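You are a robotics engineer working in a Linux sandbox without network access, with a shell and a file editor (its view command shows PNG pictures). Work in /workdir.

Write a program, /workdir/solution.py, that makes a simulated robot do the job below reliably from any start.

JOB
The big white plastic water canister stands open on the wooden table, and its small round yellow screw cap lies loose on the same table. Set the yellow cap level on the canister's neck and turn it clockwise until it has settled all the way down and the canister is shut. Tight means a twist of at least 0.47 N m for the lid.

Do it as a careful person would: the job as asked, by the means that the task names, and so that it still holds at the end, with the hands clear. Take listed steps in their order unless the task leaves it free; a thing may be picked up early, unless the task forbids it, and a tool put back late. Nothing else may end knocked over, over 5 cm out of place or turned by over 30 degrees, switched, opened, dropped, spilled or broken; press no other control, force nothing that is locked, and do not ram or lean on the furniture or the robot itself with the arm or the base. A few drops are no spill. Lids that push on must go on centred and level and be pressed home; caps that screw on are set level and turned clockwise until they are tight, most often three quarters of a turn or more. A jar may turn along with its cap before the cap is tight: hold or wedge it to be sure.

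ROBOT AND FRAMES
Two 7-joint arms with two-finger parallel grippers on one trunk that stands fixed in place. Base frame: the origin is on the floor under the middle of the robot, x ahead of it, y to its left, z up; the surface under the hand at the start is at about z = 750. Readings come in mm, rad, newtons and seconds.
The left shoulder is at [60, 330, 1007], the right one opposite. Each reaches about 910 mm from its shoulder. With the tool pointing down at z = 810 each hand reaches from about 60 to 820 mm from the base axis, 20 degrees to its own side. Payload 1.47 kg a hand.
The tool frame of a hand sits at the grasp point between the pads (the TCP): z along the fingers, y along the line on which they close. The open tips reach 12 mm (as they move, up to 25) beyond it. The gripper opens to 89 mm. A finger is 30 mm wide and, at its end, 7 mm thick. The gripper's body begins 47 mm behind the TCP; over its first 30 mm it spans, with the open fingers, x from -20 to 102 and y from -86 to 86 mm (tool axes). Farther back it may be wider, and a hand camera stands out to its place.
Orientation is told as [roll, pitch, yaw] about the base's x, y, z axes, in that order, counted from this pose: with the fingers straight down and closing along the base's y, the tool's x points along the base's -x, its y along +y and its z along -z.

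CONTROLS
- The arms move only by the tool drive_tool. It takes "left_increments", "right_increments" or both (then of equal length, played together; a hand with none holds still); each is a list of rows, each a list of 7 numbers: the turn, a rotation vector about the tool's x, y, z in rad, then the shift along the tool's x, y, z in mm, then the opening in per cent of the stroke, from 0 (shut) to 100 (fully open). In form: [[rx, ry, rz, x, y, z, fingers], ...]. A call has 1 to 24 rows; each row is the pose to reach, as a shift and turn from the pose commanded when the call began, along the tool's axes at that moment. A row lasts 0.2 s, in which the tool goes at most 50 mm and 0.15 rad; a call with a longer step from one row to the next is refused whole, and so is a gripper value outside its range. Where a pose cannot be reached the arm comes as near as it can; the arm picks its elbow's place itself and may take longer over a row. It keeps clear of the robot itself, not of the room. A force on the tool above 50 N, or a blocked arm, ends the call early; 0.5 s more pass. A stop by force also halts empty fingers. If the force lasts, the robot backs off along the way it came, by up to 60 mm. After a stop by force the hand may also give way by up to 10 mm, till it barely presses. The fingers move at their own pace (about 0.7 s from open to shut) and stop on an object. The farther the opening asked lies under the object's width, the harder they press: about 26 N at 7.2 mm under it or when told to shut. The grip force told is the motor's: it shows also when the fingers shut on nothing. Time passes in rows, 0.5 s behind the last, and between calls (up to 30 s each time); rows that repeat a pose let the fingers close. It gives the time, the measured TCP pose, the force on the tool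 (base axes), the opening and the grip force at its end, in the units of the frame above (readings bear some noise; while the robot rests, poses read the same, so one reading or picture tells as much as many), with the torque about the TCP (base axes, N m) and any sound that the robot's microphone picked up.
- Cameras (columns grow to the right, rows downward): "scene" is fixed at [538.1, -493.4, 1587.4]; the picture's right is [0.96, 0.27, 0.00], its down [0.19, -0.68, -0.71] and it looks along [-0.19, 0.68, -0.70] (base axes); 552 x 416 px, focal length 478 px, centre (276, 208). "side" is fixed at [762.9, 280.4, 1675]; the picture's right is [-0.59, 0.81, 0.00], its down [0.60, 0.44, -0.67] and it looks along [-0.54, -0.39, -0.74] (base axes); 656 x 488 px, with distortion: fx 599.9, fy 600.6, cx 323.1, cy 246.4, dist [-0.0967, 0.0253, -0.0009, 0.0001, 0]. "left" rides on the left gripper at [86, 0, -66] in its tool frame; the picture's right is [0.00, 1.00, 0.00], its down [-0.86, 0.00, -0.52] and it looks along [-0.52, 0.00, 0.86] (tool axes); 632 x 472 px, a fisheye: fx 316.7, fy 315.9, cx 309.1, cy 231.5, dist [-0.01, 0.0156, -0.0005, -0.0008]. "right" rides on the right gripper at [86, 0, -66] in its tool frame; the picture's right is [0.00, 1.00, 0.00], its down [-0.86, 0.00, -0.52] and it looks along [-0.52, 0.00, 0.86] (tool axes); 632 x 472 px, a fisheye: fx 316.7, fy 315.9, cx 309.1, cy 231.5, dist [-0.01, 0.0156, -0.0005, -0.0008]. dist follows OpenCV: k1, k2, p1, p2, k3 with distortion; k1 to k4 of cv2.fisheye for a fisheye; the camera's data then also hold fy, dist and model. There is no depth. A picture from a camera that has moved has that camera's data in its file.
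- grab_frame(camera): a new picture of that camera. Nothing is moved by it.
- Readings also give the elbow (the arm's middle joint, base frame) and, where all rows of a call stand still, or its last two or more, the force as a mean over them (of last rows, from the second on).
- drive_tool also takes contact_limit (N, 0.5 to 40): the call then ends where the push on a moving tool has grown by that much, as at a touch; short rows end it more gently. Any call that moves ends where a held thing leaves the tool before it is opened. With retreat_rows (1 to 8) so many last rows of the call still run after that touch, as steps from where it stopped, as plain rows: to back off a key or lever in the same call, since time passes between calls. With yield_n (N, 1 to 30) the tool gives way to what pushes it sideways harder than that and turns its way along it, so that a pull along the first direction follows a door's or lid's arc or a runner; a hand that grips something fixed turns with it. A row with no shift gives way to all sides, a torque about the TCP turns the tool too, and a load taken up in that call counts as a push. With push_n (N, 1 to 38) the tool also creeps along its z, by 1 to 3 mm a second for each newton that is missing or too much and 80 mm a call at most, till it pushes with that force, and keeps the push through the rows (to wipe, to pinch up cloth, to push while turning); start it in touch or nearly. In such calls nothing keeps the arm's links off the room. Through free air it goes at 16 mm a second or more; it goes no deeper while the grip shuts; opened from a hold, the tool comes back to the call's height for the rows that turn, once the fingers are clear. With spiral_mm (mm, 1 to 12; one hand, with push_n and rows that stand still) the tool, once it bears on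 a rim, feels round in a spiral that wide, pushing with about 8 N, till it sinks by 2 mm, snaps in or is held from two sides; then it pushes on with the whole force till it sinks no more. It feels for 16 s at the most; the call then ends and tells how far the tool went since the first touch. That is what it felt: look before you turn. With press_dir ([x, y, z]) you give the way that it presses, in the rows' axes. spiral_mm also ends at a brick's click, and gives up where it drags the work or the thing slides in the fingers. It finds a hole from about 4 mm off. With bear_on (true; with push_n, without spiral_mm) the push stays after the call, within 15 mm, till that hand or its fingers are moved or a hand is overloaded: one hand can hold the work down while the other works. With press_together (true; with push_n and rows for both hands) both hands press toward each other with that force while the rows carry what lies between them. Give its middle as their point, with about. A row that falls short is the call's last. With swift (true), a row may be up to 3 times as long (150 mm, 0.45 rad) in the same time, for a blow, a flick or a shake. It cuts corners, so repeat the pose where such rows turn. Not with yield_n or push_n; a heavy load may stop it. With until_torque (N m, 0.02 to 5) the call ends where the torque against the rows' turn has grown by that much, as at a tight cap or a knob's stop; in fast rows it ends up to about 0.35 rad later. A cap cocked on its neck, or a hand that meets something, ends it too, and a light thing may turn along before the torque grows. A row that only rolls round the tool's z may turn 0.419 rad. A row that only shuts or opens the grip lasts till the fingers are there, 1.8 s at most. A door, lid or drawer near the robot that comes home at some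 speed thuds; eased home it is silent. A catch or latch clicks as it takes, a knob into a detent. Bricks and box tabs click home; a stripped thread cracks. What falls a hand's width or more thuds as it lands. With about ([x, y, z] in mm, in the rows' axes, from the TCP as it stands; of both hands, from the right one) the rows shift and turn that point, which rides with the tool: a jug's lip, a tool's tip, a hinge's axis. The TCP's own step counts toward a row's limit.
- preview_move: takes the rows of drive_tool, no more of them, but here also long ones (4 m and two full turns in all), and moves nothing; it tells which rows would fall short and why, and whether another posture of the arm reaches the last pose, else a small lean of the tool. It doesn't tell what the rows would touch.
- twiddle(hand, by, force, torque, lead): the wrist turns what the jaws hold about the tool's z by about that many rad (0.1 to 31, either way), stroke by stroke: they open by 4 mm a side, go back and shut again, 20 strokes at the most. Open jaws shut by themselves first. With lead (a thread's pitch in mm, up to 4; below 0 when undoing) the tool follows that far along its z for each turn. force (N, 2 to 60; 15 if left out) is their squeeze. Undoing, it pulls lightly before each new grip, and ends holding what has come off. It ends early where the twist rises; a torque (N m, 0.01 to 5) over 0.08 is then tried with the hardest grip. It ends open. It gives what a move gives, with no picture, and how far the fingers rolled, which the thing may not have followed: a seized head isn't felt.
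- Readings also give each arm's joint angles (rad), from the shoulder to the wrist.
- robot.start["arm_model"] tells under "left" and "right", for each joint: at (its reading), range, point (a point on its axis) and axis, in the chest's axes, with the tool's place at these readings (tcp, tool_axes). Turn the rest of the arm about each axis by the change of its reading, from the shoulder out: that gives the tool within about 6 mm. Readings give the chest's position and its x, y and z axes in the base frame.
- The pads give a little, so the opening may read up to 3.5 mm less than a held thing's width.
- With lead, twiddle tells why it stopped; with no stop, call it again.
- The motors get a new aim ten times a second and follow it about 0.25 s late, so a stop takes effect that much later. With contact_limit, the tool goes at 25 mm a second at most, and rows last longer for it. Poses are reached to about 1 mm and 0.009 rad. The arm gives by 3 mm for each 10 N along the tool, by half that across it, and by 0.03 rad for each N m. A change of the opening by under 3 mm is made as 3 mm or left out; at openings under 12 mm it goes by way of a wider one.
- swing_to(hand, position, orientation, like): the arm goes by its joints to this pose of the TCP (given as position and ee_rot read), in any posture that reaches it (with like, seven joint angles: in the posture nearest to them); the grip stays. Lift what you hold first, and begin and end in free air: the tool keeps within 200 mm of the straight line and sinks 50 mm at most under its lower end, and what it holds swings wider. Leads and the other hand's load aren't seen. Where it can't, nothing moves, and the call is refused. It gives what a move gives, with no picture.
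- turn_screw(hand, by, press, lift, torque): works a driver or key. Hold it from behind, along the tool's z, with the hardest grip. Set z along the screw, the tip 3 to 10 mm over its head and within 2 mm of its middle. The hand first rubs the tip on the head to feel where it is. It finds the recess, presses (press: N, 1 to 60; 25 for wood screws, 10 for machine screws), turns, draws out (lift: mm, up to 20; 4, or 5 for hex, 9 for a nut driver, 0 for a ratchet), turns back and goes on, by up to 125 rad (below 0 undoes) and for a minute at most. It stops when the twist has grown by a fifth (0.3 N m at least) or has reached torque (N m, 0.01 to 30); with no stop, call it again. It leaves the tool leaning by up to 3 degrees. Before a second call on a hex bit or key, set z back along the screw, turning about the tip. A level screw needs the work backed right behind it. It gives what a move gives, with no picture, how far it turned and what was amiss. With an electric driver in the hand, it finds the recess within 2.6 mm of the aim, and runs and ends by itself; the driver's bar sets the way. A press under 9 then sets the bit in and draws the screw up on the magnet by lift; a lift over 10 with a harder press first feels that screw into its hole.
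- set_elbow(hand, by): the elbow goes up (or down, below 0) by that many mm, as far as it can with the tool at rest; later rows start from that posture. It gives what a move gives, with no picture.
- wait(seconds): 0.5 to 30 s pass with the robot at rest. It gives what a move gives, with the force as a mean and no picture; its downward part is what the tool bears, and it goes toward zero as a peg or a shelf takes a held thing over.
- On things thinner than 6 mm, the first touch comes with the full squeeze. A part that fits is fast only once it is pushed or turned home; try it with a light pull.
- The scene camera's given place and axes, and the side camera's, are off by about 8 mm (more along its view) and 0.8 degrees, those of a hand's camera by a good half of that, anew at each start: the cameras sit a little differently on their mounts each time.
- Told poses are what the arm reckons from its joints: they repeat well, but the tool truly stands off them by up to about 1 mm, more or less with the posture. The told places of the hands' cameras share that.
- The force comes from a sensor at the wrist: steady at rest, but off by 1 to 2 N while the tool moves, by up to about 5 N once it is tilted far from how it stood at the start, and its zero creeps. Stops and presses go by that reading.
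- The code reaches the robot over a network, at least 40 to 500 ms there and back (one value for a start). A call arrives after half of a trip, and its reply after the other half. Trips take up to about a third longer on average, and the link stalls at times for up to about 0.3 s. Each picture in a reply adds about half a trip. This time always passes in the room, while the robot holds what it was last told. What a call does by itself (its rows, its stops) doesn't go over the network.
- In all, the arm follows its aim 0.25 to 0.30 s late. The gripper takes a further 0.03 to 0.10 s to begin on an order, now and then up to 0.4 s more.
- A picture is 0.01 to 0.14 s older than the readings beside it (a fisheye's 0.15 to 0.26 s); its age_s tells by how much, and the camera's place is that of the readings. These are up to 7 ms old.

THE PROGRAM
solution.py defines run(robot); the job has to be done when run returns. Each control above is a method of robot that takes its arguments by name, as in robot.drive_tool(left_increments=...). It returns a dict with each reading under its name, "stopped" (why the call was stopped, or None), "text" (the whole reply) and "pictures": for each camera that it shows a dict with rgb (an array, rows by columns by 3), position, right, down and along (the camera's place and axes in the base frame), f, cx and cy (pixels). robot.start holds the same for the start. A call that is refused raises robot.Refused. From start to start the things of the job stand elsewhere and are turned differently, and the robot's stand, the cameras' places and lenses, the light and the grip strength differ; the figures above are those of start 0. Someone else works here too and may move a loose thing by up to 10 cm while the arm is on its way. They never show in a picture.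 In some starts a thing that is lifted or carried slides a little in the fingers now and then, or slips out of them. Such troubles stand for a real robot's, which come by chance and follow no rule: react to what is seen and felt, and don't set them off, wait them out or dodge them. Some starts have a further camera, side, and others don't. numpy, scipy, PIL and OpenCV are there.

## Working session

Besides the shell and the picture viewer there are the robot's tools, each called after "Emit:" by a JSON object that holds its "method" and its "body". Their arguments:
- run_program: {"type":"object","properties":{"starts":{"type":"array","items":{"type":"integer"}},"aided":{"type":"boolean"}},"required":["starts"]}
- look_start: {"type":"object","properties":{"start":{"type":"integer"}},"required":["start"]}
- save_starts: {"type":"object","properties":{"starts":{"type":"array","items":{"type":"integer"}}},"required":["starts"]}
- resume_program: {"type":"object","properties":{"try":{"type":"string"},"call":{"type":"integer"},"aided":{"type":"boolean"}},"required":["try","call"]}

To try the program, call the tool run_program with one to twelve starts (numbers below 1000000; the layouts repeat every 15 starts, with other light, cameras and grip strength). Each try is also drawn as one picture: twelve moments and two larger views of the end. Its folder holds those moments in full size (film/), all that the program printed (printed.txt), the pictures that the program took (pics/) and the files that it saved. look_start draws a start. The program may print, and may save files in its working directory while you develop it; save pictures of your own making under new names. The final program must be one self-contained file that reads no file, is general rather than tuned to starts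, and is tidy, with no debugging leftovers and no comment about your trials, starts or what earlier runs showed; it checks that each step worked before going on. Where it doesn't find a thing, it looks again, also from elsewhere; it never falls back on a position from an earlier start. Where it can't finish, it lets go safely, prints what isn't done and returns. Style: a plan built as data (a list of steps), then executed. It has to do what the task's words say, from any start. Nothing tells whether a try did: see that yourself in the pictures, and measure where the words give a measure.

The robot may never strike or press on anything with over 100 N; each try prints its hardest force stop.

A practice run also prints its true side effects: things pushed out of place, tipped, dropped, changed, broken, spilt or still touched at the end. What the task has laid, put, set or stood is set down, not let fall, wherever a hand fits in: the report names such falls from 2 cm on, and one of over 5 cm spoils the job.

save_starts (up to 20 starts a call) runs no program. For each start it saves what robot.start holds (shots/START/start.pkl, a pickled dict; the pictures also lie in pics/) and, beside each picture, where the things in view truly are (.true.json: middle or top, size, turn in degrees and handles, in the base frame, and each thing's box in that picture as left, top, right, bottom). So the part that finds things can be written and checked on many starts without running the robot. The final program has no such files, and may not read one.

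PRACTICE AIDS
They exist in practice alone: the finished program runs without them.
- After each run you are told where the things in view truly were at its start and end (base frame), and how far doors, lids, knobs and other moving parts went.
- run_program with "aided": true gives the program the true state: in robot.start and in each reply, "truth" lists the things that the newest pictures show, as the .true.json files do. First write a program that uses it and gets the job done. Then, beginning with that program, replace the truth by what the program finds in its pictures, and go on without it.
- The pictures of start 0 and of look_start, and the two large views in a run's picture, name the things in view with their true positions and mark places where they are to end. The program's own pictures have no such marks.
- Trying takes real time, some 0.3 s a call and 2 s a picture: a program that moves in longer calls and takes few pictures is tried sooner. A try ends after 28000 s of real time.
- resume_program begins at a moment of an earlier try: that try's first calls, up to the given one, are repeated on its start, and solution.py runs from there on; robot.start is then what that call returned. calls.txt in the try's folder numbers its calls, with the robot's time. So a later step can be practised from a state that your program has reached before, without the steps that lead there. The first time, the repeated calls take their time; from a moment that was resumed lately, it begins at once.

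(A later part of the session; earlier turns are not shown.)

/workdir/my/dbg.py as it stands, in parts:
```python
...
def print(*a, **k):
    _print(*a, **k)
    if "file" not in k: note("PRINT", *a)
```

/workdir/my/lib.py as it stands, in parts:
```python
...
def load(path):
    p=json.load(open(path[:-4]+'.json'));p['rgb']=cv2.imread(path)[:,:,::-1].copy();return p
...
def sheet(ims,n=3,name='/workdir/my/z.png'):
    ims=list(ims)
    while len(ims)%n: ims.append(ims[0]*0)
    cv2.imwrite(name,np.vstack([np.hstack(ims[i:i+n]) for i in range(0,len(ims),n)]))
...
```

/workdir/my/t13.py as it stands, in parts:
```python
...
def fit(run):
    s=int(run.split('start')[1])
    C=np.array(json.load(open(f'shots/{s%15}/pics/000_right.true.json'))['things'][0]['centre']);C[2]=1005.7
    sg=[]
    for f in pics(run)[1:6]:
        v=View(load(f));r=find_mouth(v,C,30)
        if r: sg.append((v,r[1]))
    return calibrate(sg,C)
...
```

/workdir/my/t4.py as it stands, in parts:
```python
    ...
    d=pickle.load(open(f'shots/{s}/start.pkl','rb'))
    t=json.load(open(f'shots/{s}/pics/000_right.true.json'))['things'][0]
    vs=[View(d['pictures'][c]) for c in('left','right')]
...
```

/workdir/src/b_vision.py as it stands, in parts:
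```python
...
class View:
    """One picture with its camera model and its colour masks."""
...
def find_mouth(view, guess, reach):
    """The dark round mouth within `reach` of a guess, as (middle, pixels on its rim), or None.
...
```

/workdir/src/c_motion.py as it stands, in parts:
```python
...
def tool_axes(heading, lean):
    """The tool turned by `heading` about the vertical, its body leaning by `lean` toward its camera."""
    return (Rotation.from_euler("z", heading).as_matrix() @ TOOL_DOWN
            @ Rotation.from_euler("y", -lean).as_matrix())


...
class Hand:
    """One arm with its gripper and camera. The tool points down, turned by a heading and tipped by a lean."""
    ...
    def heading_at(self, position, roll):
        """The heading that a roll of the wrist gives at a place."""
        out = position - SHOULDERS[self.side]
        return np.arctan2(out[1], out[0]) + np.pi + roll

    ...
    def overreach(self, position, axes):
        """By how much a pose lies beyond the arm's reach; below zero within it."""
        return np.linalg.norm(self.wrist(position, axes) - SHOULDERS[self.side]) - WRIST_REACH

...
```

```bash
cd /workdir && cat src/e_job.py && cat src/d_grasp.py
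```

```text
# ---------------------------------------------------------------- the job

AIMED_TWIST = 0.60               # 0.47 is tight; the rest is a margin for the sensor's error
SURE_TWIST = 0.52                # enough, where the fingers slip before the aim is reached
SNUG_TWIST = 0.2
HOLD_DOWN = 8.0                  # the push that keeps the canister from turning along
SEAT_DEPTH = 16.0                # how far the cap slips over the neck before the thread takes it
LEAST_TURN = 3.0                 # a cap that binds sooner is not running on its thread
REGRIP_GAP = 62.0
FIRST_ROLL = 2.4                 # strokes begin here and turn the roll down

# (roll, lean, distance from the mouth) of the views that measure the mouth and the camera's mount.
FAR_VIEW = (0.0, -0.4, 130.0)
MOUTH_VIEWS = ((-1.2, -0.3, 130.0), (-1.6, 0.0, 60.0), (0.0, 0.0, 60.0), (1.6, 0.0, 60.0))
LOOKOUTS = ((430.0, -120.0), (430.0, 80.0), (520.0, -330.0))


class Stage(IntEnum):
    """How far the cap has got."""
    LOST, FOUND, HELD, SEATED, SNUG, TIGHT, DONE = range(7)


class Job:
    """The steps of the job, and what they have found out so far. The right hand works, the left one keeps clear."""

    def __init__(self, robot):
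        self.link = Link(robot)
        self.hand, self.other = Hand(self.link, "right"), Hand(self.link, "left")
        self.views = [View(robot.start["pictures"][side]) for side in ("right", "left")]
        self.looks = 0
        self.mouth = None
        self.first_sighting = None
        self.stage = Stage.LOST
        self.cap = None
        self.grasp = None
        self.turned = 0.0

    @property
    def table_z(self):
        return TABLE_Z if self.hand.mount is None else self.mouth_z - MOUTH_HEIGHT

    @property
    def travel_z(self):
        """A height of the TCP at which a held cap clears the neck."""
        return self.table_z + CAN_HEIGHT + 52.0

    @property
    def grips_cap(self):
        return abs(self.hand.opening - 2 * CAP_RADIUS) < 4.5 and self.hand.gap == 0

    def rise(self):
        here = self.hand.position
        if here[2] < self.travel_z - 3:
            self.hand.go(np.r_[here[:2], self.travel_z], within=8.0)

    def park(self, hand):
        place = SHOULDERS[hand.side] * [1, 1.1, 1] + [250.0, 0.0, 240.0]
        if np.linalg.norm(hand.position - place) > 20:
            hand.go(place, np.clip(hand.roll, -ROLL_LIMIT, ROLL_LIMIT), 0.0, within=10.0)

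    def view_mouth(self, roll, lean, distance):
        axes = tool_axes(self.hand.heading_at(self.mouth, roll), lean)
        self.rise()
        self.hand.go(self.hand.within_reach(self.mouth - axes[:, 2] * distance, axes), roll, lean)
        return self.hand.look()

    def view_from_above(self, place, height=430.0):
        hand, lean = self.hand, -0.3
        axes = tool_axes(hand.heading_at(np.r_[place[:2], 0.0], 0.0), lean)
        self.rise()
        hand.go(hand.within_reach(np.r_[place[:2], self.table_z + height] - axes @ CAMERA_IN_TOOL, axes), 0.0, lean)
        return hand.look()

    def survey(self):
        """Views of the table: those at hand if there are any, else new ones from the next lookout."""
        if not self.views:
            self.views = [self.view_from_above(LOOKOUTS[self.looks % len(LOOKOUTS)], 540.0), self.other.look()]
            self.looks += 1
        return self.views

    def regroup(self):
        """After a trouble: forget the old views, let go of what cannot be lifted, and get the hand up."""
        self.views = []
        if self.stage == Stage.HELD and not self.grips_cap:
            self.stage = Stage.LOST
        if self.stage != Stage.HELD:
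            self.hand.fingers(max(GRASP_GAP, self.hand.opening))
        self.rise()

    # ---- steps

    def find_canister(self):
        self.park(self.other)
        for guess in find_canisters(self.survey())[:2]:
            self.mouth = np.r_[guess[:2], self.table_z + MOUTH_HEIGHT]
            view = self.view_mouth(*FAR_VIEW)
            found = find_mouth(view, self.mouth, 110.0)
            note("far view", guess, found and found[0])
            self.mouth = found and found[0]
            if found:
                self.first_sighting = view, found[1]
                return
        raise Trouble("the canister's open mouth is not in sight")

    def calibrate_camera(self):
        sightings = [self.first_sighting]
        for pose in MOUTH_VIEWS:
            view = self.view_mouth(*pose)
            found = find_mouth(view, self.mouth, 30.0)
            if found:
                sightings.append((view, found[1]))
        fit = calibrate(sightings, self.mouth)
        if fit is None:
            self.mouth = None
            raise Trouble("the views of the mouth disagree")
        self.mouth, self.hand.mount = fit
        self.mouth_z = self.mouth[2]
        note("mouth", self.mouth, "mount", self.hand.mount, len(sightings))
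        self.views += [view for view, _ in sightings]

    def locate_cap(self):
        for guess in find_caps(self.survey(), self.table_z)[:3]:
            for _ in range(3):
                view = self.view_from_above(guess)
                cap = level_cap(view, guess, 160.0)
                note("overhead", guess, cap)
                if cap is None:
                    break
                if apart(cap.middle, guess) < 30:
                    self.cap = cap.middle
                    self.grasp = choose_grasp(self.hand, self.cap, Room(view, self.cap, self.mouth, self.table_z))
                    note("grasp", self.grasp)
                    if self.grasp is None:
                        raise Trouble("the cap is out of reach")
                    self.stage = Stage.FOUND
                    return
                guess = cap.middle
        raise Trouble("the cap is not in sight")

    def pick_cap(self):
        hand, (position, roll, lean) = self.hand, self.grasp
        self.stage, self.views = Stage.LOST, []
        hand.gap = GRASP_GAP
        hand.go(np.r_[position[:2], self.travel_z], roll, lean)
        for height, reach in ((60.0, 10.0), (0.0, 5.0)):
            hand.go(position + UP * height, roll, lean, within=1.5, contact_limit=6.0)
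            view = hand.look()
            cap = free_cap(view, self.cap, hand.axes[:, 1])
            note("cap seen", cap and (cap.middle, view.along_sight(cap.middle, self.cap[2]), cap.axis))
            if cap is None or apart(view.along_sight(cap.middle, self.cap[2]), self.cap) > reach:
                raise Trouble("the cap has been moved")
            self.cap = view.along_sight(cap.middle, self.cap[2])
            position = grasp_position(self.cap, hand.axes)
        if np.linalg.norm(position - hand.position) > 1.5:
            hand.go(position, roll, lean, within=1.5, contact_limit=6.0)
        hand.fingers(0.0)
        if not self.grips_cap:
            raise Trouble(f"the fingers shut to {hand.opening:.0f} mm, which is not the cap's width")
        view = hand.look()
        free = free_cap(view, self.cap, hand.axes[:, 1])
        if free is None:
            raise Trouble("the cap does not sit well between the fingers")
        middle = view.along_sight(free.middle, self.cap[2])
        self.held_middle = hand.axes.T @ (middle - hand.position)
        self.held_bias = hand.axes.T @ (free.middle - middle)
        self.tip_bias = np.cross(UP, free.axis) @ hand.axes[:, 1]
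        note("held", self.held_middle, self.held_bias, np.degrees(self.tip_bias), self.link.readings["right_finger_force"])
        self.stage = Stage.HELD
        self.rise()

    def cap_in_hand(self, view):
        """The held cap's middle in the tool's axes, and the angle by which it is off level."""
        hand = self.hand
        cap = free_cap(view, hand.position + hand.axes @ self.held_middle, hand.axes[:, 1])
        if cap is None or not self.grips_cap:
            raise Trouble("the cap is not seen between the fingers")
        middle = hand.axes.T @ (cap.middle - hand.position) - self.held_bias
        return middle, np.cross(UP, cap.axis) @ hand.axes[:, 1] - self.tip_bias

    def seat_cap(self):
        hand, lean = self.hand, self.grasp.lean
        axes = tool_axes(hand.heading_at(self.mouth, FIRST_ROLL), lean)
        hand.go(np.r_[(self.mouth - axes @ self.held_middle)[:2], self.travel_z], FIRST_ROLL, lean, within=1.5)
        view = hand.look()
        middle, tip = self.cap_in_hand(view)
        found = find_mouth(view, self.mouth, 8.0)
        note("in hand", middle, np.degrees(tip), "mouth", found and (found[0] - self.mouth, len(found[1])))
        if found is None:
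            self.mouth = None
            raise Trouble("the canister has been moved")
        on_rim = np.r_[self.mouth[:2], self.table_z + CAN_HEIGHT + CAP_HEIGHT / 2] - hand.axes @ middle
        hand.go(on_rim + UP * 5.0, FIRST_ROLL, lean, within=0.5)
        stopped = hand.move(on_rim - UP * (SEAT_DEPTH + 8), FIRST_ROLL, lean, pace=2.0, contact_limit=4.0)
        note("seated", hand.position - on_rim, self.link.readings["right_contact_force"])
        middle, tip = self.cap_in_hand(hand.look())
        cap = hand.position + hand.axes @ middle
        depth = self.table_z + CAN_HEIGHT + CAP_HEIGHT / 2 - cap[2]
        note("   in hand", middle, np.degrees(tip), "depth", depth)
        if depth < SEAT_DEPTH - 5:
            raise Trouble("the cap did not slip over the neck")
        self.cap = np.r_[self.mouth[:2], cap[2]]
        self.stage = Stage.SEATED

    def regrip(self, roll):
        hand = self.hand
        hand.fingers(REGRIP_GAP)
        position = grasp_position(self.cap, TOOL_DOWN)
        hand.go(position + UP * 10, roll, 0.0)
        view = hand.look()
        free = free_cap(view, self.cap, hand.axes[:, 1])
        note("regrip", free and (free.middle - self.cap, free.axis))
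        hand.go(position, roll, 0.0, within=0.5, contact_limit=6.0)
        zero = hand.twist
        hand.fingers(0.0)
        note("   ", hand.opening, self.link.readings["right_contact_force"], self.link.readings["right_finger_force"])
        if not self.grips_cap:
            raise Trouble(f"the fingers shut to {hand.opening:.0f} mm, which is not the cap's width")
        return zero

    def run_down(self):
        hand = self.hand
        for _ in range(4):
            self.regrip(FIRST_ROLL)
            for _ in range(2):
                roll, z = hand.roll, hand.position[2]
                stopped = hand.drive([[0, 0, 0.1 * row, 0, 0, 0] for row in range(1, 25)],
                                     push_n=4.0, until_torque=SNUG_TWIST)
                self.turned += wrap(roll - hand.roll)
                self.cap[2] += hand.position[2] - z
                note("stroke", self.turned, hand.position - self.cap, self.link.readings["right_contact_force"], hand.twist)
                if stopped:
                    self.stage = Stage.SNUG
                    return
        raise Trouble("the cap turns without getting tight")

    def tighten(self):
        hand = self.hand
        zero = self.regrip(np.clip(hand.roll, -1.5, FIRST_ROLL))
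        twists = []
        while len(twists) < 2 or min(twists[-2:]) < AIMED_TWIST and len(twists) < 12:
            hand.drive([[0, 0, 0.03, 0, 0, 0]] * 4, push_n=HOLD_DOWN)
            twists.append(hand.twist - zero)
        note("twists", np.array(twists))
        if np.mean(twists[-2:]) < SURE_TWIST:
            raise Trouble(f"the twist reached only {max(twists):.2f} N m")
        self.stage = Stage.TIGHT

    def withdraw(self):
        hand = self.hand
        hand.fingers(REGRIP_GAP)
        self.rise()
        free = free_cap(hand.look(), self.cap, hand.axes[:, 1])
        note("end", free and (free.middle - self.cap, free.axis), self.cap - self.mouth)
        self.park(hand)
        self.stage = Stage.DONE


Step = namedtuple("Step", "aim action reached tries")
PLAN = [
    Step("find the canister", Job.find_canister, lambda job: job.mouth is not None, 5),
    Step("measure its mouth", Job.calibrate_camera, lambda job: job.hand.mount is not None, 3),
    Step("find the cap", Job.locate_cap, lambda job: job.stage >= Stage.FOUND, 3),
    Step("pick the cap up", Job.pick_cap, lambda job: job.stage >= Stage.HELD, 4),
    Step("set the cap on the neck", Job.seat_cap, lambda job: job.stage >= Stage.SEATED, 4),
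    Step("screw the cap down", Job.run_down, lambda job: job.stage >= Stage.SNUG, 2),
    Step("tighten the cap", Job.tighten, lambda job: job.stage >= Stage.TIGHT, 2),
    Step("take the hands away", Job.withdraw, lambda job: job.stage >= Stage.DONE, 2),
]


def run(robot):
    job = Job(robot)
    failures = Counter()
    while todo := [step for step in PLAN if not step.reached(job)]:
        step = todo[0]
        try:
            step.action(job)
        except Trouble as trouble:
            failures[step.aim] += 1
            print(f"Could not {step.aim}: {trouble}.")
            if failures[step.aim] >= step.tries:
                print("Not done: " + ", ".join(step.aim for step in todo) + ".")
                return
            job.regroup()

# ---------------------------------------------------------------- room for the hand

GRASP_GAP = 67.0
TIP_REACH, FINGER_HALF_WIDTH = 23.7, 15.0    # of the fingers when they hold the cap
TIP_MARGIN = 3.5                             # the tips stay this far above the cap's lower edge
CLUTTER_HEIGHT = 150.0                       # assumed for whatever else stands on the table
WANTED_ROOM = 22.0

# Corners of the fingers, their links, the gripper's body, its box and its camera, then the forearm's end.
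HAND_CORNERS = np.vstack([
    [[x, side * y, z] for side in (-1, 1) for x, y, z in (
        (-15, 41, 20), (15, 41, 20), (-15, 52, -25), (15, 52, -25), (0, 78, -65),
        (-25, 50, -47), (25, 50, -47), (-37, 52, -140), (37, 52, -140),
        (-57, 19, -78), (-57, 19, -128), (100, 15, -63), (112, 15, -85))],
    circle(8) * 55 - UP * 160, circle(8) * 50 - UP * 210]).astype(float)
WRIST_CORNERS = circle(8) * 80 - UP * 45

Grasp = namedtuple("Grasp", "position roll lean")


class Room:
    """What stands around a place on the table, from a picture taken straight above that place."""
    CELL, HALF = 3.0, 240.0

    def __init__(self, view, place, mouth, table_z):
        steps = np.arange(-self.HALF, self.HALF + 1, self.CELL)
        cells = level_grid(place[0] + steps, place[1] + steps, table_z)
        taken = (view.sample(view.wood, cells) < 0.5) & (apart(cells, place) > CAP_RADIUS + 8)
        taken = ndimage.binary_opening(taken, np.ones((2, 2)))
        canister = (taken & (apart(cells, mouth) < CAN_OUTER_RADIUS)) | (apart(cells, mouth) < CAN_INNER_RADIUS)
        self.corner = cells[0, 0, :2]
        self.to_canister = self._distances(canister), table_z + CAN_HEIGHT
        self.to_clutter = self._distances(taken), table_z + CLUTTER_HEIGHT

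    def _distances(self, taken):
        if not taken.any():
            return np.full(taken.shape, self.HALF)
        return self.CELL * (ndimage.distance_transform_edt(~taken) - ndimage.distance_transform_edt(taken))

    def crowding(self, points):
        """Zero where all the points have the wanted room; grows as they near things, the canister above all."""
        cells = ((points[:, :2] - self.corner) / self.CELL).T
        total = 0.0
        for weight, (distances, top) in ((5.0, self.to_canister), (1.0, self.to_clutter)):
            room = np.maximum(ndimage.map_coordinates(distances, cells, order=1, mode="nearest"), points[:, 2] - top)
            total += weight * np.max(np.maximum(WANTED_ROOM - room, 0.0))
        return total


def grasp_position(cap_middle, axes):
    """The TCP's place that puts the fingers' lowest corner just above a level cap's lower edge."""
    upright, tipped = -axes[2, 2], abs(axes[2, 0])
    lowest = TIP_REACH * upright + FINGER_HALF_WIDTH * tipped
    return cap_middle - axes[:, 2] * (lowest + TIP_MARGIN - CAP_HEIGHT / 2) / upright


def choose_grasp(hand, cap_middle, room):
    """The grasp with the most room, upright if may be; None if the cap is out of the hand's reach."""
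    options = []
    for lean in (0.0, 0.17, 0.35, 0.52):
        for roll in np.linspace(-ROLL_LIMIT, ROLL_LIMIT, 37):
            axes = tool_axes(hand.heading_at(cap_middle, roll), lean)
            position = grasp_position(cap_middle, axes)
            if hand.overreach(position + UP * CAN_HEIGHT, axes) < -10:
                points = np.vstack([position + HAND_CORNERS @ axes.T, hand.wrist(position, axes) + WRIST_CORNERS])
                cost = room.crowding(points) + 40.0 * lean + 0.5 * abs(roll - 1.2)
                options.append((cost, Grasp(position, roll, lean)))
    return min(options, key=lambda option: option[0])[1] if options else None
```

```bash
cd /workdir && cat src/b_vision.py
```

```text
# ---------------------------------------------------------------- pictures

def camera_axes(picture):
    return np.column_stack([picture[name] for name in ("right", "down", "along")]).astype(float)


class View:
    """One picture with its camera model and its colour masks."""

    def __init__(self, picture, mount=None):
        self.told_position = np.array(picture["position"], float)
        self.told_axes = camera_axes(picture)
        self.focal = np.array([picture["f"], picture.get("fy", picture["f"])], float)
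        self.centre = np.array([picture["cx"], picture["cy"]], float)
        self.dist = np.array(picture.get("dist", np.zeros(5)), float)
        self.fisheye = picture.get("model") == "fisheye"
        self.set_mount(np.zeros(6) if mount is None else mount)
        self._classify(np.asarray(picture["rgb"]))

    def set_mount(self, mount):
        """Correct the told camera by a shift and a turn in its own axes."""
        self.position = self.told_position + self.told_axes @ mount[:3]
        self.axes = self.told_axes @ Rotation.from_rotvec(mount[3:]).as_matrix()

    def _classify(self, rgb):
        """Balance the colours on the table's wood, then tell wood, white and cap yellow apart."""
        rgb = cv2.GaussianBlur(rgb.astype(np.float32), (0, 0), 0.8)
        hue, sat, val = cv2.split(cv2.cvtColor(rgb, cv2.COLOR_RGB2HSV))
        brown = (hue > 8) & (hue < 30) & (sat > 0.36) & (val > 25)
        wood = np.median(rgb[brown], axis=0) if brown.mean() > 0.02 else 120.0 * WOOD_TINT
        balanced = (rgb * WOOD_TINT / wood).astype(np.float32)
        hue, sat, val = cv2.split(cv2.cvtColor(balanced, cv2.COLOR_RGB2HSV))
        self.light = rgb.mean(axis=2) + 10.0
        self.yellowness = balanced[..., 1] - balanced[..., 2]
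        self.wood = (hue > 5) & (hue < 32) & (sat > 0.22) & (val > 0.15) & (val < 1.9)
        self.white = (sat < 0.2) & (val > 0.8)
        plain = (hue < 54) & (sat > 0.33) & (self.yellowness > 0.2)
        glaring = (hue < 68) & (sat > 0.2) & (sat < 0.56) & (rgb[..., 0] > 240)
        self.yellow = ndimage.binary_opening((hue > 33) & (plain | glaring), np.ones((4, 4)))

    def _bend(self, r):
        """The lens's radial factor at an angle (fisheye) or a tangent (other lenses) r."""
        terms = self.dist[:4] if self.fisheye else self.dist[[0, 1, 4]]
        return 1.0 + sum(k * r ** (2 * i + 2) for i, k in enumerate(terms))

    def project(self, points):
        local = (np.asarray(points, float) - self.position) @ self.axes
        side = np.maximum(np.linalg.norm(local[..., :2], axis=-1), 1e-9)
        angle = np.arctan2(side, local[..., 2])
        r = np.minimum(angle, 1.6) if self.fisheye else np.tan(np.minimum(angle, 1.0))
        return local[..., :2] * (r * self._bend(r) / side)[..., None] * self.focal + self.centre

    def rays(self, pixels):
        flat = (np.asarray(pixels, float) - self.centre) / self.focal
        bent = np.maximum(np.linalg.norm(flat, axis=-1, keepdims=True), 1e-9)
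        r = bent
        for _ in range(6):
            r = bent / self._bend(r)
        angle = r if self.fisheye else np.arctan(r)
        return np.concatenate([flat / bent * np.sin(angle), np.cos(angle)], axis=-1) @ self.axes.T

    def on_level(self, pixels, z):
        rays = self.rays(pixels)
        return self.position + rays * (z - self.position[2]) / np.minimum(rays[..., 2:], -1e-3)

    def along_sight(self, point, z):
        """The place at height z that shows where this point does."""
        return self.on_level(self.project(point), z)

    def sample(self, layer, points):
        """The values of a mask or layer where these points show."""
        return read_pixels(layer, self.project(points))


def read_pixels(layer, pixels):
    return ndimage.map_coordinates(layer.astype(np.float32), [pixels[..., 1], pixels[..., 0]], order=1)


# ---------------------------------------------------------------- the canister

RIM_WAYS = circle(72)


def find_canisters(views):
    """Rough places where the mouth may be, best first: over a tall white body with wood around it."""
    (x0, x1), (y0, y1) = WORK_AREA
    spots = level_grid(np.arange(x0, x1, 10.0), np.arange(y0, y1, 10.0), TABLE_Z)
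    body = np.vstack([circle(8) * 0.9 * CAN_INNER_RADIUS + UP * z for z in (10, 70, 130, 190)])
    around = circle(24) * (CAN_OUTER_RADIUS + 10)
    white = np.mean([view.sample(view.white, spots[:, :, None] + body) for view in views], axis=(0, 3))
    wood = np.max([view.sample(view.wood, spots[:, :, None] + around) for view in views], axis=0)
    score = ndimage.gaussian_filter(white * np.minimum(wood.mean(axis=2) / 0.6, 1.0), 1.5)
    peaks = (score == ndimage.maximum_filter(score, 15)) & (score > 0.65)
    return list(spots[peaks][np.argsort(-score[peaks])] + UP * MOUTH_HEIGHT)


def find_mouth(view, guess, reach):
    """The dark round mouth within `reach` of a guess, as (middle, pixels on its rim), or None.

    From aslant the search goes mostly by the half of the rim nearer to the camera, which turns from dark to light;
    the far half borders on the lit inner wall. The radius is left a little free for a camera off its mount.
    """
    half = int(reach + 1.15 * MOUTH_RADIUS + 3)
    plane = level_grid(np.arange(-half, half + 1), np.arange(-half, half + 1), 0) + guess
    light = np.log(view.sample(view.light, plane) + 1.0)
    toward_camera = (view.position - guess) / np.linalg.norm(view.position - guess)
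    trust = np.clip(1.0 + 3.0 * RIM_WAYS @ toward_camera, 0.25, 1.0)

    def seen_at(offset):
        shift = np.array([[1.0, 0.0, -offset[1]], [0.0, 1.0, -offset[0]]])
        return cv2.warpAffine(light, shift, light.shape, borderMode=cv2.BORDER_REPLICATE)

    radii = MOUTH_RADIUS * np.arange(0.9, 1.13, 0.04)
    score = np.zeros((len(radii), *light.shape))
    for layer, radius in zip(score, radii):
        for way, weight in zip(RIM_WAYS, trust):
            layer += weight * np.clip(seen_at(way * (radius + 1.0)) - seen_at(way * (radius - 1.0)), 0.0, 0.2)
    score[:, apart(plane, guess) > reach] = 0
    layer, row, column = np.unravel_index(score.argmax(), score.shape)

    ring = np.r_[plane[row, column, :2], radii[layer]]
    for _ in range(2):
        edge, sharp, in_sight = rim_points(view, np.r_[ring[:2], guess[2]], ring[2])
        if sharp.sum() < 16:
            return None
        ring = least_squares(lambda x: np.r_[(trust * (apart(edge, x) - x[2]))[sharp], 0.5 * (x[2] - radii[layer])],
                             ring, loss="cauchy", f_scale=0.25).x
    on_rim = sharp & (np.abs(apart(edge, ring) - ring[2]) < 0.5)
    if on_rim.sum() < 20 or trust[on_rim].sum() < 0.6 * trust[in_sight].sum():
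        return None
    return np.r_[ring[:2], guess[2]], view.project(edge[on_rim])


def rim_points(view, middle, radius):
    """For each spoke of a ring: where the picture turns from dark to light, whether it does so sharply there,
    and whether the cap leaves that spot in sight."""
    spokes = middle + RIM_WAYS[:, None] * (radius + np.arange(-1.5, 1.55, 0.1))[:, None]
    out = RIM_WAYS[:, None] * 0.6
    inner, outer = view.sample(view.light, spokes - out), view.sample(view.light, spokes + out)
    rise = (outer - inner) / (inner.mean(axis=1, keepdims=True) + 1.0)
    peak = rise.argmax(axis=1)
    in_sight = (view.sample(view.yellow, spokes + 3 * out) + view.sample(view.yellow, spokes - 3 * out)).max(axis=1) < 0.1
    sharp = in_sight & (rise.max(axis=1) > 0.03) & (peak > 0) & (peak < spokes.shape[1] - 1)
    return spokes[np.arange(len(spokes)), peak], sharp, in_sight


def calibrate(sightings, guess):
    """Fit the mouth's place and the camera's mount error to (view, rim pixels) from several poses.

    A view that disagrees with the rest is left out. Returns (place, mount error), or None if too few agree.
    """
    start = np.r_[guess[:2], TABLE_Z + MOUTH_HEIGHT, np.zeros(6)]
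    doubt = np.array([1e3, 1e3, 3.0, 4.0, 4.0, 7.0, 0.008, 0.008, 0.008])

    def misfits(x, chosen):
        for view, _ in chosen:
            view.set_mount(x[3:])
        return [apart(view.on_level(rim, x[2]), x[:3]) - MOUTH_RADIUS for view, rim in chosen]

    def solve(chosen):
        fit = least_squares(lambda x: np.concatenate([*misfits(x, chosen), (x - start) / doubt]), start, x_scale=doubt)
        return max(np.sqrt(np.mean(misfit ** 2)) for misfit in misfits(fit.x, chosen)), fit.x

    for count in range(len(sightings), 3, -1):
        worst, x = min(map(solve, combinations(sightings, count)), key=lambda result: result[0])
        if worst < 0.7:
            misfits(x, sightings)
            return x[:3], x[3:]
    return None


# ---------------------------------------------------------------- the cap

CapSighting = namedtuple("CapSighting", "middle axis")
CAP_EDGES = np.vstack([circle(60) * (CAP_RADIUS - inset) + UP * (z - CAP_HEIGHT / 2)
                       for inset, z in ((0.0, 0.0), (0.0, CAP_HEIGHT - 1.2), (0.8, CAP_HEIGHT))])
OUTWARD = circle(48)[:, :2]
FIT_RANGE = 25.0                 # how far a fitted number (mm or degrees) may get from its first guess


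def yellow_patches(view, z):
    """Yellow patches that would be about the cap's size with their middle at height z: (place, outline)."""
    outlines, _ = cv2.findContours(view.yellow.astype(np.uint8), cv2.RETR_EXTERNAL, cv2.CHAIN_APPROX_NONE)
    patches = []
    for outline in outlines:
        hull = cv2.convexHull(outline)
        moments = cv2.moments(hull)
        if moments["m00"] < 60:
            continue
        place = view.on_level(np.array([moments["m10"], moments["m01"]]) / moments["m00"], z)
        width = 2 * np.sqrt(moments["m00"] / np.pi) * np.linalg.norm(place - view.position) / view.focal[0]
        if 1.1 * CAP_RADIUS < width < 2.9 * CAP_RADIUS:
            patches.append((place, hull[:, 0].astype(float)))
    return patches


def find_caps(views, table_z):
    """Rough places where the cap may lie, best first: yellow patches of its size with wood around them."""
    (x0, x1), (y0, y1) = WORK_AREA
    found = []
    for view in views:
        for place, _ in yellow_patches(view, table_z + CAP_HEIGHT / 2):
            if x0 < place[0] < x1 and y0 < place[1] < y1:
                wood = view.sample(view.wood, place + circle(24) * (CAP_RADIUS + 20)).mean()
                seen_by_all = np.mean([other.sample(other.yellow, place + circle(8) * 12) for other in views])
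                found.append((wood + seen_by_all, place))
    return [place for score, place in sorted(found, key=lambda entry: -entry[0]) if score > 0.5]


def fit_cap(view, pose, start, outline):
    """Fit the cap's shape to the edge of the yellow. `pose` turns the free numbers into (middle, axis).

    The fit begins both at `start` and at what best fills a patch's `outline`. Returns (CapSighting, the share of
    its edge that the picture bears out).
    """
    def extremes(x):
        middle, axis = pose(x)
        pixels = view.project(middle + Rotation.align_vectors([axis], [UP])[0].apply(CAP_EDGES))
        return pixels[(pixels @ OUTWARD.T).argmax(axis=0)]

    def solve(x, reach, use):
        return least_squares(lambda x: ((extremes(x) * OUTWARD).sum(axis=1) - reach)[use], x,
                             bounds=(start - FIT_RANGE, start + FIT_RANGE), loss="soft_l1", f_scale=0.5)

    def follow_edge(x):
        for span in (6.0, 3.0):
            spokes = extremes(x)[:, None] + OUTWARD[:, None] * np.arange(-span, span + 0.1, 0.2)[:, None]
            fall = (read_pixels(view.yellowness, spokes - OUTWARD[:, None])
                    - read_pixels(view.yellowness, spokes + OUTWARD[:, None]))
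            clear = fall.max(axis=1) > 0.07
            if clear.sum() < len(OUTWARD) / 2:
                return CapSighting(*pose(x)), 0.0
            edge = spokes[np.arange(len(OUTWARD)), fall.argmax(axis=1)]
            fit = solve(x, (edge * OUTWARD).sum(axis=1), clear)
            x = fit.x
        cap = CapSighting(*pose(x))
        slack = 0.8 + 0.6 * view.focal[0] / np.linalg.norm(cap.middle - view.position)
        return cap, np.sum(np.exp(-0.5 * (fit.fun / slack) ** 2)) / len(OUTWARD)

    filled = solve(start, (outline @ OUTWARD.T).max(axis=0) + 0.5, slice(None)).x
    return max(follow_edge(start), follow_edge(filled), key=lambda result: result[1])


def best_cap(view, guess, reach, pose, start):
    """The best fit among the yellow patches within `reach` of a guess, or None if none has the cap's shape."""
    fits = [fit_cap(view, pose, start(place), outline) for place, outline in yellow_patches(view, guess[2])
            if apart(place, guess) < reach + CAP_RADIUS]
    fits = [(cap, share) for cap, share in fits if share > 0.6 and apart(cap.middle, guess) < reach]
    return max(fits, key=lambda fit: fit[1])[0] if fits else None


def level_cap(view, guess, reach):
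    """The cap standing level within `reach` of a guess of its middle, at that height, or None."""
    return best_cap(view, guess, reach, lambda xy: (np.r_[xy, guess[2]], UP),
                    lambda place: (guess if reach < FIT_RANGE else place)[:2])


def free_cap(view, guess, hinge):
    """The cap near a guess of its middle, free in place and free to tip about the direction `hinge`, or None."""
    return best_cap(view, guess, FIT_RANGE,
                    lambda x: (x[:3], Rotation.from_rotvec(hinge * x[3], degrees=True).apply(UP)),
                    lambda _: np.r_[guess, 0.0])
```

Emit:
{"method": "resume_program", "body": {"try": "019_start47", "call": 30}}

```text
start 47: the program ran to its end; ended at 70 s after 4 calls; force stops 0; side effects: water can is still touched; water can/cap is still touched; picture: runs/021_start47/film.png
truly, at the start (base frame, mm): deionised water jug middle [514.0, 57.0, 884.0], turned -106.0 degrees
truly, at the end (base frame, mm): deionised water jug middle [514.0, 57.0, 884.0], turned -106.0 degrees; lid middle [514.0, 58.0, 1016.0], turned -2.0 degrees; unlaced sneaker middle [731.0, 114.0, 814.0], turned 112.0 degrees; horsehair brush middle [798.0, -70.0, 771.0], turned -44.0 degrees; shoelace middle [693.0, 334.0, 752.0]; microfibre cloth middle [720.0, -247.0, 762.0], its own corners [[652.0, -301.0, 757.0], [732.0, -185.0, 768.0], [836.0, -224.0, 752.0], [696.0, -159.0, 768.0]], 44% lying open
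start 61.6 [ 516.7   57.  1028.2] [0.1, 0.1, 0.8] [-0.02, 0.01, 0.0] stopped in row 7 (right hand): the force on the tool changed by as much as was asked; the commanded pose now lies on the row's line, as far along as the tool got
push 63.2 [ 516.8   57.1 1028.2] [-0.2, -0.4, 4.6] [-0.04, 0.1, 0.01] None
spiral 69.7 [ 514.4   58.2 1014.7] [0.7, -0.2, 1.5] [0.02, 0.01, -0.02] stopped in row 3 (right hand): it sank and bears again, or is held from two sides; the commanded pose is now the measured one
["right joints allow a turn about the tool's z of: [5.76, -0.698]", 'the right tool went since the first touch: [-2.3, 0.9, -13.1]', 'stopped in row 3 (right hand): it sank and bears again, or is held from two sides; the commanded pose is now the measured one']
```

Emit:
{"method": "resume_program", "body": {"try": "019_start49", "call": 31}}

```text
start 49: the program ran to its end; ended at 71 s after 4 calls; force stops 0; side effects: water can/cap is still touched; picture: runs/022_start49/film.png
truly, at the start (base frame, mm): deionised water jug middle [510.0, 83.0, 884.0], turned 16.0 degrees
truly, at the end (base frame, mm): deionised water jug middle [510.0, 83.0, 884.0], turned 16.0 degrees; lid middle [510.0, 83.0, 1013.0], turned 2.0 degrees; unlaced sneaker middle [731.0, 114.0, 814.0], turned 112.0 degrees; horsehair brush middle [798.0, -70.0, 771.0], turned -44.0 degrees; shoelace middle [693.0, 334.0, 752.0]
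start 64.4 [ 511.5   83.  1045.4] [0.4, 0.1, 0.7] [-0.04, 0.08, 0.0] stopped in row 6 (right hand): the force on the tool changed by as much as was asked; the commanded pose now lies on the row's line, as far along as the tool got
push 66.2 [ 511.6   83.1 1045.3] [0.4, -0.3, 5.4] [-0.09, 0.22, 0.01] None
spiral 70.4 [ 510.1   82.5 1029.8] [-0.5, 0.2, -0.1] [0.07, -0.03, 0.03] stopped in row 3 (right hand): it sank and bears again, or is held from two sides; the commanded pose is now the measured one
["right joints allow a turn about the tool's z of: [5.76, -0.698]", 'the right tool went since the first touch: [-1.4, -0.6, -15.5]', 'stopped in row 3 (right hand): it sank and bears again, or is held from two sides; the commanded pose is now the measured one']
```

```bash
cd /workdir && cat my/summ.sh; sh my/summ.sh 019 "twists|end " | cut -c1-200; ls runs | tail -20; cat runs/019_start46/log.txt | cut -c1-200
```

```text
for d in $(ls -d runs/$1_start* | sort -t t -k3 -n); do echo "== $d"; grep -hE "${2:-held|in hand|seated|twists|PRINT|sound|heard|left the|slid}" $d/log.txt | sed 's/array//g;s/  */ /g' | cut -c1-150; done
== runs/019_start37
 112.2 twists [0.34 0.34 0.36 0.44 0.5 0.51 0.56 0.54 0.57 0.57 0.69 0.45]
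 115.4 end (([ 0.09, 0.23, -0.16]), ([ 0., -0., 1.])) [0. 0. 5.05]
== runs/019_start38
 103.3 twists [0.36 0.42 0.44 0.48 0.59 0.65 0.6 ]
 106.5 end (([ 0.22, -0.04, -0.28]), ([-0., 0., 1.])) [0. 0. 5.24]
== runs/019_start40
 120.6 twists [0.23 0.42 0.48 0.52 0.52 0.61 0.64]
 124.3 end (([ 0.17, -0.11, 1.23]), ([ 0., -0., 1.])) [0. 0. 4.43]
== runs/019_start43
 120.3 twists [0.36 0.4 0.28 0.49 0.48 0.57 0.59 0.56 0.61 0.6 ]
 123.8 end (([-0.7 , 1.29, 0.56]), ([ 0.01, -0.02, 1. ])) [0. 0. 4.12]
== runs/019_start44
 118.4 twists [0.24 0.36 0.34 0.32 0.38 0.48 0.59 0.55 0.67 0.71]
 121.8 end (([ 0.12, -0.1 , -0.36]), ([-0., 0., 1.])) [0. 0. 4.77]
== runs/019_start45
 100.2 twists [0.32 0.33 0.34 0.43 0.47 0.51 0.57 0.61 0.71]
 103.1 end (([ 0.03, -0.26, 1.4 ]), ([-0. , 0.01, 1. ])) [0. 0. 4.01]
== runs/019_start46
 121.7 twists [0.4 0.44 0.52 0.53 0.56 0.63 0.7 ]
 124.8 end (([ 0.31, -0.18, 0.06]), ([ 0. , -0.01, 1. ])) [0. 0. 5.01]
== runs/019_start47
== runs/019_start48
 111.0 twists [0.35 0.43 0.29 0.49 0.54 0.47 0.57 0.56 0.59 0.66 0.65]
 113.8 end (([-0.12, -0.74, -1.06]), ([-0.01, 0.01, 1. ])) [0. 0. 5.84]
== runs/019_start49
 125.3 twists [0.33 0.43 0.48 0.53 0.56 0.6 0.61]
 128.3 end (([ 0.23, -0.86, -0.2 ]), ([ 0., -0., 1.])) [0. 0. 5.17]
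== runs/019_start51
 101.7 twists [0.26 0.36 0.39 0.46 0.5 0.55 0.61 0.6 ]
 105.0 end (([0.12, 0.08, 0.42]), ([-0., 0., 1.])) [0. 0. 3.71]
== runs/019_start52
 120.2 twists [0.3 0.39 0.36 0.39 0.49 0.46 0.54 0.6 0.68]
 123.5 end (([ 0.3 , -1.03, 1.2 ]), ([-0.01, 0.01, 1. ])) [0. 0. 4.5]
016_start49
016_start5
016_start50
017_start5
018_start5
019_start37
019_start38
019_start40
019_start43
019_start44
019_start45
019_start46
019_start47
019_start48
019_start49
019_start51
019_start52
020_start37
021_start47
022_start49
   8.0 far view [ 510.    60.  1005.7] [ 501.34   42.6  1005.7 ]
  25.3 mouth [ 498.96   48.44 1006.2 ] mount [-5.32 -1.07  6.96  0.01 -0.    0.  ] 4
  31.3 overhead [ 465.29 -125.93  761.25] CapSighting(middle=array([ 461.64, -120.4 ,  761.25]), axis=array([0., 0., 1.]))
  31.3 grasp Grasp(position=array([ 461.64, -120.4 ,  777.7 ]), roll=np.float64(1.6500000000000004), lean=0.0)
  46.1 cap seen (array([ 460.29, -120.05,  761.67]), array([ 460.43, -120.25,  761.25]), array([ 0.02, -0.03,  1.  ]))
  50.1 cap seen (array([ 460.61, -120.72,  760.4 ]), array([ 460.08, -119.98,  761.25]), array([ 0.  , -0.01,  1.  ]))
  52.1 held [ 0.86 -0.2  16.55] [-1.08  0.08  1.01] 0.18 25.7
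  58.5 in hand [ 1.21 -0.39 16.05] 0.36 mouth None
  58.5 PRINT Could not set the cap on the neck: the canister has been moved.
  67.7 far view [ 510.    50.  1005.7] [ 498.96   48.37 1006.2 ]
  73.3 in hand [-0.74 -0.26  0.5 ] 1.98 mouth (array([-0.23, -0.08,  0.  ]), 52)
  80.1      stop: stopped in row 13 (right hand): the force on the tool changed by as much as was asked; the commanded pose now lies on the row's line, as far along as 
  80.1 seated [ -0.63   0.24 -14.55] [0.1, 0.0, 0.0]
  80.1    in hand [-0.72 -0.26  0.99] 1.17 depth 15.04
  83.0 regrip (array([-0.02,  0.22, -0.55]), array([ 0.02, -0.  ,  1.  ]))
  89.4     46.8 [-0.1, 0.0, -0.2] 25.8
  95.0 stroke 2.4 [-0.56 -0.27 16.09] [-4.3, -2.6, 4.0] 0.07
 100.5      stop: stopped in row 24 (right hand): the torque grew by the amount asked; the commanded pose is now the measured one
 100.5 stroke 4.62 [-0.06  0.43 16.09] [-0.3, 0.6, 0.3] -0.35
 104.0 regrip (array([-0.19, -0.07, -0.54]), array([ 0., -0.,  1.]))
 110.6     47.7 [-0.1, -0.2, -0.2] 25.8
 121.7 twists [0.4  0.44 0.52 0.53 0.56 0.63 0.7 ]
 124.8 end (array([ 0.31, -0.18,  0.06]), array([ 0.  , -0.01,  1.  ])) [0.   0.   5.01]
```

```bash
cd /workdir && ls runs/019_start46/pics | head -40; cat runs/019_start46/calls.txt | cut -c1-110 | sed -n 15,34p; cat my/lib.py; cat my/t13.py
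```

```text
000_left.json
000_left.png
000_right.json
000_right.png
000_scene.json
000_scene.png
000_side.json
000_side.png
004_right.json
004_right.png
006_right.json
006_right.png
009_right.json
009_right.png
013_right.json
013_right.png
017_right.json
017_right.png
021_right.json
021_right.png
025_right.json
025_right.png
027_right.json
027_right.png
030_right.json
030_right.png
034_right.json
034_right.png
037_right.json
037_right.png
038_left.json
038_left.png
040_right.json
040_right.png
043_right.json
043_right.png
048_right.json
048_right.png
051_right.json
051_right.png
15 31.3 s drive_tool
16 31.5 s grab_frame
17 35.7 s drive_tool
18 46.1 s drive_tool
19 46.3 s grab_frame
20 50.1 s drive_tool
21 50.3 s grab_frame
22 52.1 s drive_tool
23 52.4 s grab_frame
24 55.7 s drive_tool
25 58.5 s drive_tool
26 58.7 s grab_frame
27 64.2 s drive_tool
28 64.5 s grab_frame
29 64.9 s grab_frame
30 67.7 s drive_tool
31 67.9 s grab_frame
32 73.3 s drive_tool
33 73.6 s grab_frame
34 75.4 s drive_tool
import pickle, json, time, glob, os, sys
exec(''.join(open(f'/workdir/src/{f}.py').read() for f in ('a_head','b_vision','c_motion','d_grasp')))
np.set_printoptions(precision=3,suppress=True,linewidth=200)
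def load(path):
    p=json.load(open(path[:-4]+'.json'));p['rgb']=cv2.imread(path)[:,:,::-1].copy();return p
def pics(run,cam='right'): return sorted(glob.glob(f'/workdir/runs/{run}/pics/*_{cam}.png'))
def sheet(ims,n=3,name='/workdir/my/z.png'):
    ims=list(ims)
    while len(ims)%n: ims.append(ims[0]*0)
    cv2.imwrite(name,np.vstack([np.hstack(ims[i:i+n]) for i in range(0,len(ims),n)]))
def rect(p,v,C,half=40,res=6):
    st=np.arange(-half,half,1/res);pl=level_grid(st,st,0)+C
    return np.dstack([v.sample(p['rgb'][...,k],pl) for k in(2,1,0)]).astype(np.uint8).copy()
exec(open('my/lib.py').read())
import re
def fit(run):
    s=int(run.split('start')[1])
    C=np.array(json.load(open(f'shots/{s%15}/pics/000_right.true.json'))['things'][0]['centre']);C[2]=1005.7
    sg=[]
    for f in pics(run)[1:6]:
        v=View(load(f));r=find_mouth(v,C,30)
        if r: sg.append((v,r[1]))
    return calibrate(sg,C)
if __name__=='__main__':
  ims=[]
  for s in (37,38,40):
    run=f'014_start{s}';c,m=fit(run)
    for f in pics(run)[-2:]:
        p=load(f);v=View(p,m)
        tool=np.column_stack([np.cross(v.told_axes[:,0],[0,0,-1]),v.told_axes[:,0],[0,0,-1]])
        tcp=v.told_position-tool@np.array([86,0,-66.])
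        r=find_mouth(v,c,8);cap=free_cap(v,tcp-UP*16.4,tool[:,1]);lv=level_cap(v,tcp-UP*16.4,8)
        print(s,'tcp',tcp,'mouth',c,r and (r[0],len(r[1])),'cap',cap,lv and lv.middle)
        if r and cap: print('   rel',cap.middle-r[0],lv.middle-r[0],'tool y',tool[:,1])
        im=p['rgb'][:,:,::-1].copy()
        if r:
            for e in r[1]: im[int(round(e[1])),int(round(e[0]))]=(0,0,255)
        ims.append(cv2.resize(im[170:410,190:430],(600,600)))
  sheet([ims[i] for i in (0,2,4,1,3,5)],3)
```

```bash
cd /workdir && cat > my/t20.py <<'E'
exec(open('my/lib.py').read())
import sys
ims=[cv2.imread(f) for f in sys.argv[1:]]
sheet([cv2.resize(i,(632,472)) for i in ims],min(2,len(ims)))
E
python3 my/t20.py runs/019_start46/pics/034_right.png runs/019_start46/pics/043_right.png
```

```text
(no output)
```

View /workdir/my/z.png

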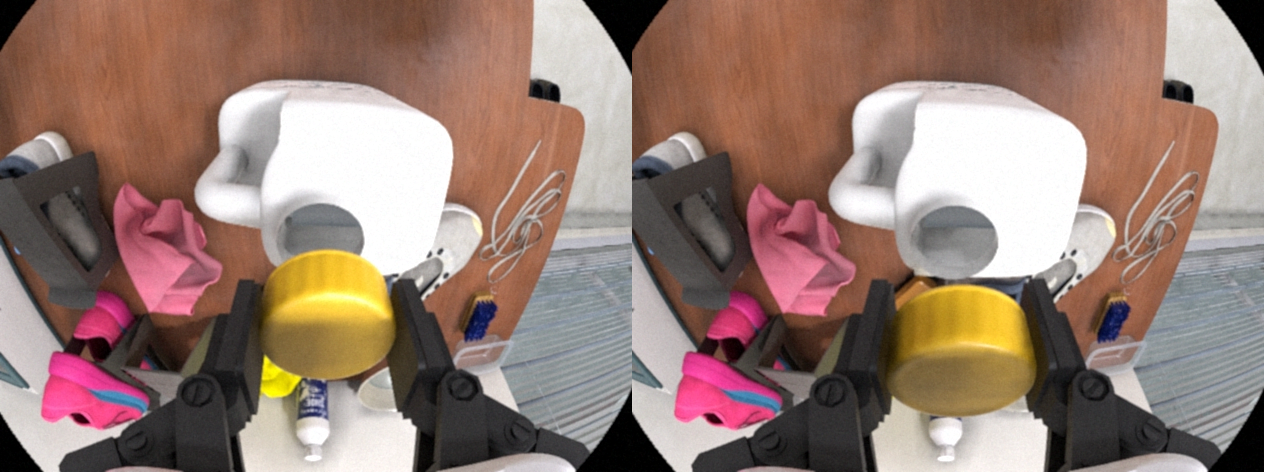

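```bash
cd /workdir && cat > my/t21.py <<'E'
exec(open('my/t13.py').read().split("if __name__")[0])
run='019_start46';c,m=fit(run);print(c,m)
p=load('runs/019_start46/pics/034_right.png');v=View(p,m)
src=open('src/b_vision.py').read()
a=src.index('def find_mouth');b=src.index('def rim_points')
exec(src[a:b].replace("    for _ in range(2):\n","    print('ring0',ring,guess)\n    for _ in range(2):\n").replace("        if sharp.sum() < 16","        print(sharp.sum(),in_sight.sum())\n        if sharp.sum() < 16").replace("    if on_rim.sum() < 20","    print(ring,on_rim.sum(),trust[on_rim].sum(),trust[in_sight].sum())\n    if on_rim.sum() < 20"))
print(find_mouth(v,c,8))
class H: 
    side='right'
    wrist=Hand.wrist;overreach=Hand.overreach;heading_at=Hand.heading_at
h=H()
for s in range(15):
    C=np.array(json.load(open(f'shots/{s}/pics/000_right.true.json'))['things'][0]['centre'],float)
    print(s,C[:2],[round(h.overreach(np.r_[C[:2],z],tool_axes(h.heading_at(C,2.4),0))) for z in (1028,1070,1090)])
E
python3 my/t21.py
```

```text
[ 500.193   48.035 1006.171] [-6.165  0.222  7.772  0.005 -0.002  0.004]
ring0 [500.193  47.035  20.041] [ 500.193   48.035 1006.171]
46 46
46 46
[500.659  47.421  20.636] 44 41.135410740581335 42.49875918073347
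(array([ 500.659,   47.421, 1006.171]), array([[360.252, 253.335],
       [361.34 , 250.336],
       [362.722, 247.337],
       [363.2  , 244.185],
       [363.767, 240.995],
       [363.589, 237.793],
       [362.867, 234.657],
       [362.227, 231.494],
       [361.658, 228.236],
       [360.137, 225.247],
       [358.678, 222.184],
       [356.693, 219.334],
       [354.22 , 216.768],
       [351.79 , 214.119],
       [348.905, 211.806],
       [345.626, 209.888],
       [342.259, 208.062],
       [338.877, 206.132],
       [335.088, 204.846],
       [331.097, 204.063],
       [327.112, 203.196],
       [322.998, 202.852],
       [318.853, 202.835],
       [314.743, 203.349],
       [310.626, 203.781],
       [306.69 , 204.928],
       [302.828, 206.181],
       [299.232, 207.906],
       [295.737, 209.715],
       [292.604, 211.937],
       [289.281, 213.929],
       [286.512, 216.447],
       [284.399, 219.385],
       [279.837, 224.911],
       [278.326, 228.02 ],
       [277.158, 231.204],
       [277.182, 234.598],
       [276.283, 237.741],
       [275.299, 240.925],
       [276.134, 244.157],
       [276.661, 247.31 ],
       [277.707, 250.352],
       [278.85 , 253.321],
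       [280.098, 256.239]]))
0 [493.  84.] [-50, -30, -20]
1 [498.  49.] [-68, -47, -36]
2 [514.  57.] [-53, -32, -22]
3 [496.  87.] [-46, -26, -16]
4 [510.  83.] [-40, -20, -10]
5 [456. 142.] [-35, -15, -5]
6 [462. 130.] [-40, -20, -9]
7 [512.  95.] [-31, -12, -1]
8 [548.  56.] [-30, -10, 0]
9 [562.  38.] [-29, -10, 0]
10 [464.  33.] [-99, -77, -66]
11 [506.  68.] [-51, -31, -21]
12 [455.  36.] [-103, -81, -70]
13 [474.  42.] [-88, -66, -55]
14 [497. 108.] [-33, -13, -3]
```

```bash
cd /workdir && cat > my/t21.py <<'E'
exec(open('my/t13.py').read().split("if __name__")[0])
run='019_start46';c,m=fit(run);print(c,m)
p=load('runs/019_start46/pics/034_right.png');v=View(p,m)
src=open('src/b_vision.py').read()
a=src.index('def find_mouth');b=src.index('def rim_points')
exec(src[a:b].replace("    for _ in range(2):\n","    print('ring0',ring,end=' ')\n    for _ in range(2):\n").replace("        if sharp.sum() < 16","        print(sharp.sum(),in_sight.sum(),end=' ')\n        if sharp.sum() < 16").replace("    if on_rim.sum() < 20","    print(ring,on_rim.sum(),round(trust[on_rim].sum()/trust[in_sight].sum(),2),end=' ')\n    if on_rim.sum() < 20"))
rng=np.random.default_rng(0)
for i in range(14):
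    print(find_mouth(v,c+np.r_[rng.uniform(-1,1,2),0],8) is not None)
E
python3 my/t21.py
```

```text
[ 500.193   48.035 1006.171] [-6.165  0.222  7.772  0.005 -0.002  0.004]
ring0 [497.467  48.575  18.405] 44 49 43 48 [498.839  48.801  18.642] 27 0.6 False
ring0 [500.275  47.068  20.041] 46 46 46 46 [500.661  47.432  20.641] 44 0.97 True
ring0 [497.82   48.861  18.405] 44 49 41 47 [498.965  48.897  18.666] 25 0.56 False
ring0 [497.407  48.494  18.405] 44 49 42 48 [498.809  48.763  18.61 ] 26 0.58 False
ring0 [497.281  48.905  18.405] 44 49 42 48 [498.908  48.868  18.643] 25 0.56 False
ring0 [498.825  49.041  19.223] 46 47 43 47 [498.953  48.855  18.675] 28 0.62 True
ring0 [498.908  49.102  19.223] 46 47 43 47 [498.989  48.878  18.693] 27 0.6 True
ring0 [500.653  47.386  20.859] 46 46 46 46 [500.675  47.425  20.647] 44 0.97 True
ring0 [498.92   49.118  19.223] 46 47 43 47 [499.011  48.896  18.692] 27 0.6 True
ring0 [497.793  48.88   18.405] 44 49 42 47 [498.901  48.868  18.64 ] 26 0.58 False
ring0 [499.25   47.284  20.041] 45 47 46 46 [500.673  47.443  20.649] 44 0.97 True
ring0 [500.535  47.329  20.859] 46 46 46 46 [500.69   47.433  20.662] 45 0.98 True
ring0 [497.424  48.802  18.405] 45 49 42 48 [498.899  48.846  18.667] 27 0.6 False
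ring0 [500.188  46.997  20.041] 46 46 46 46 [500.653  47.428  20.638] 44 0.97 True
```

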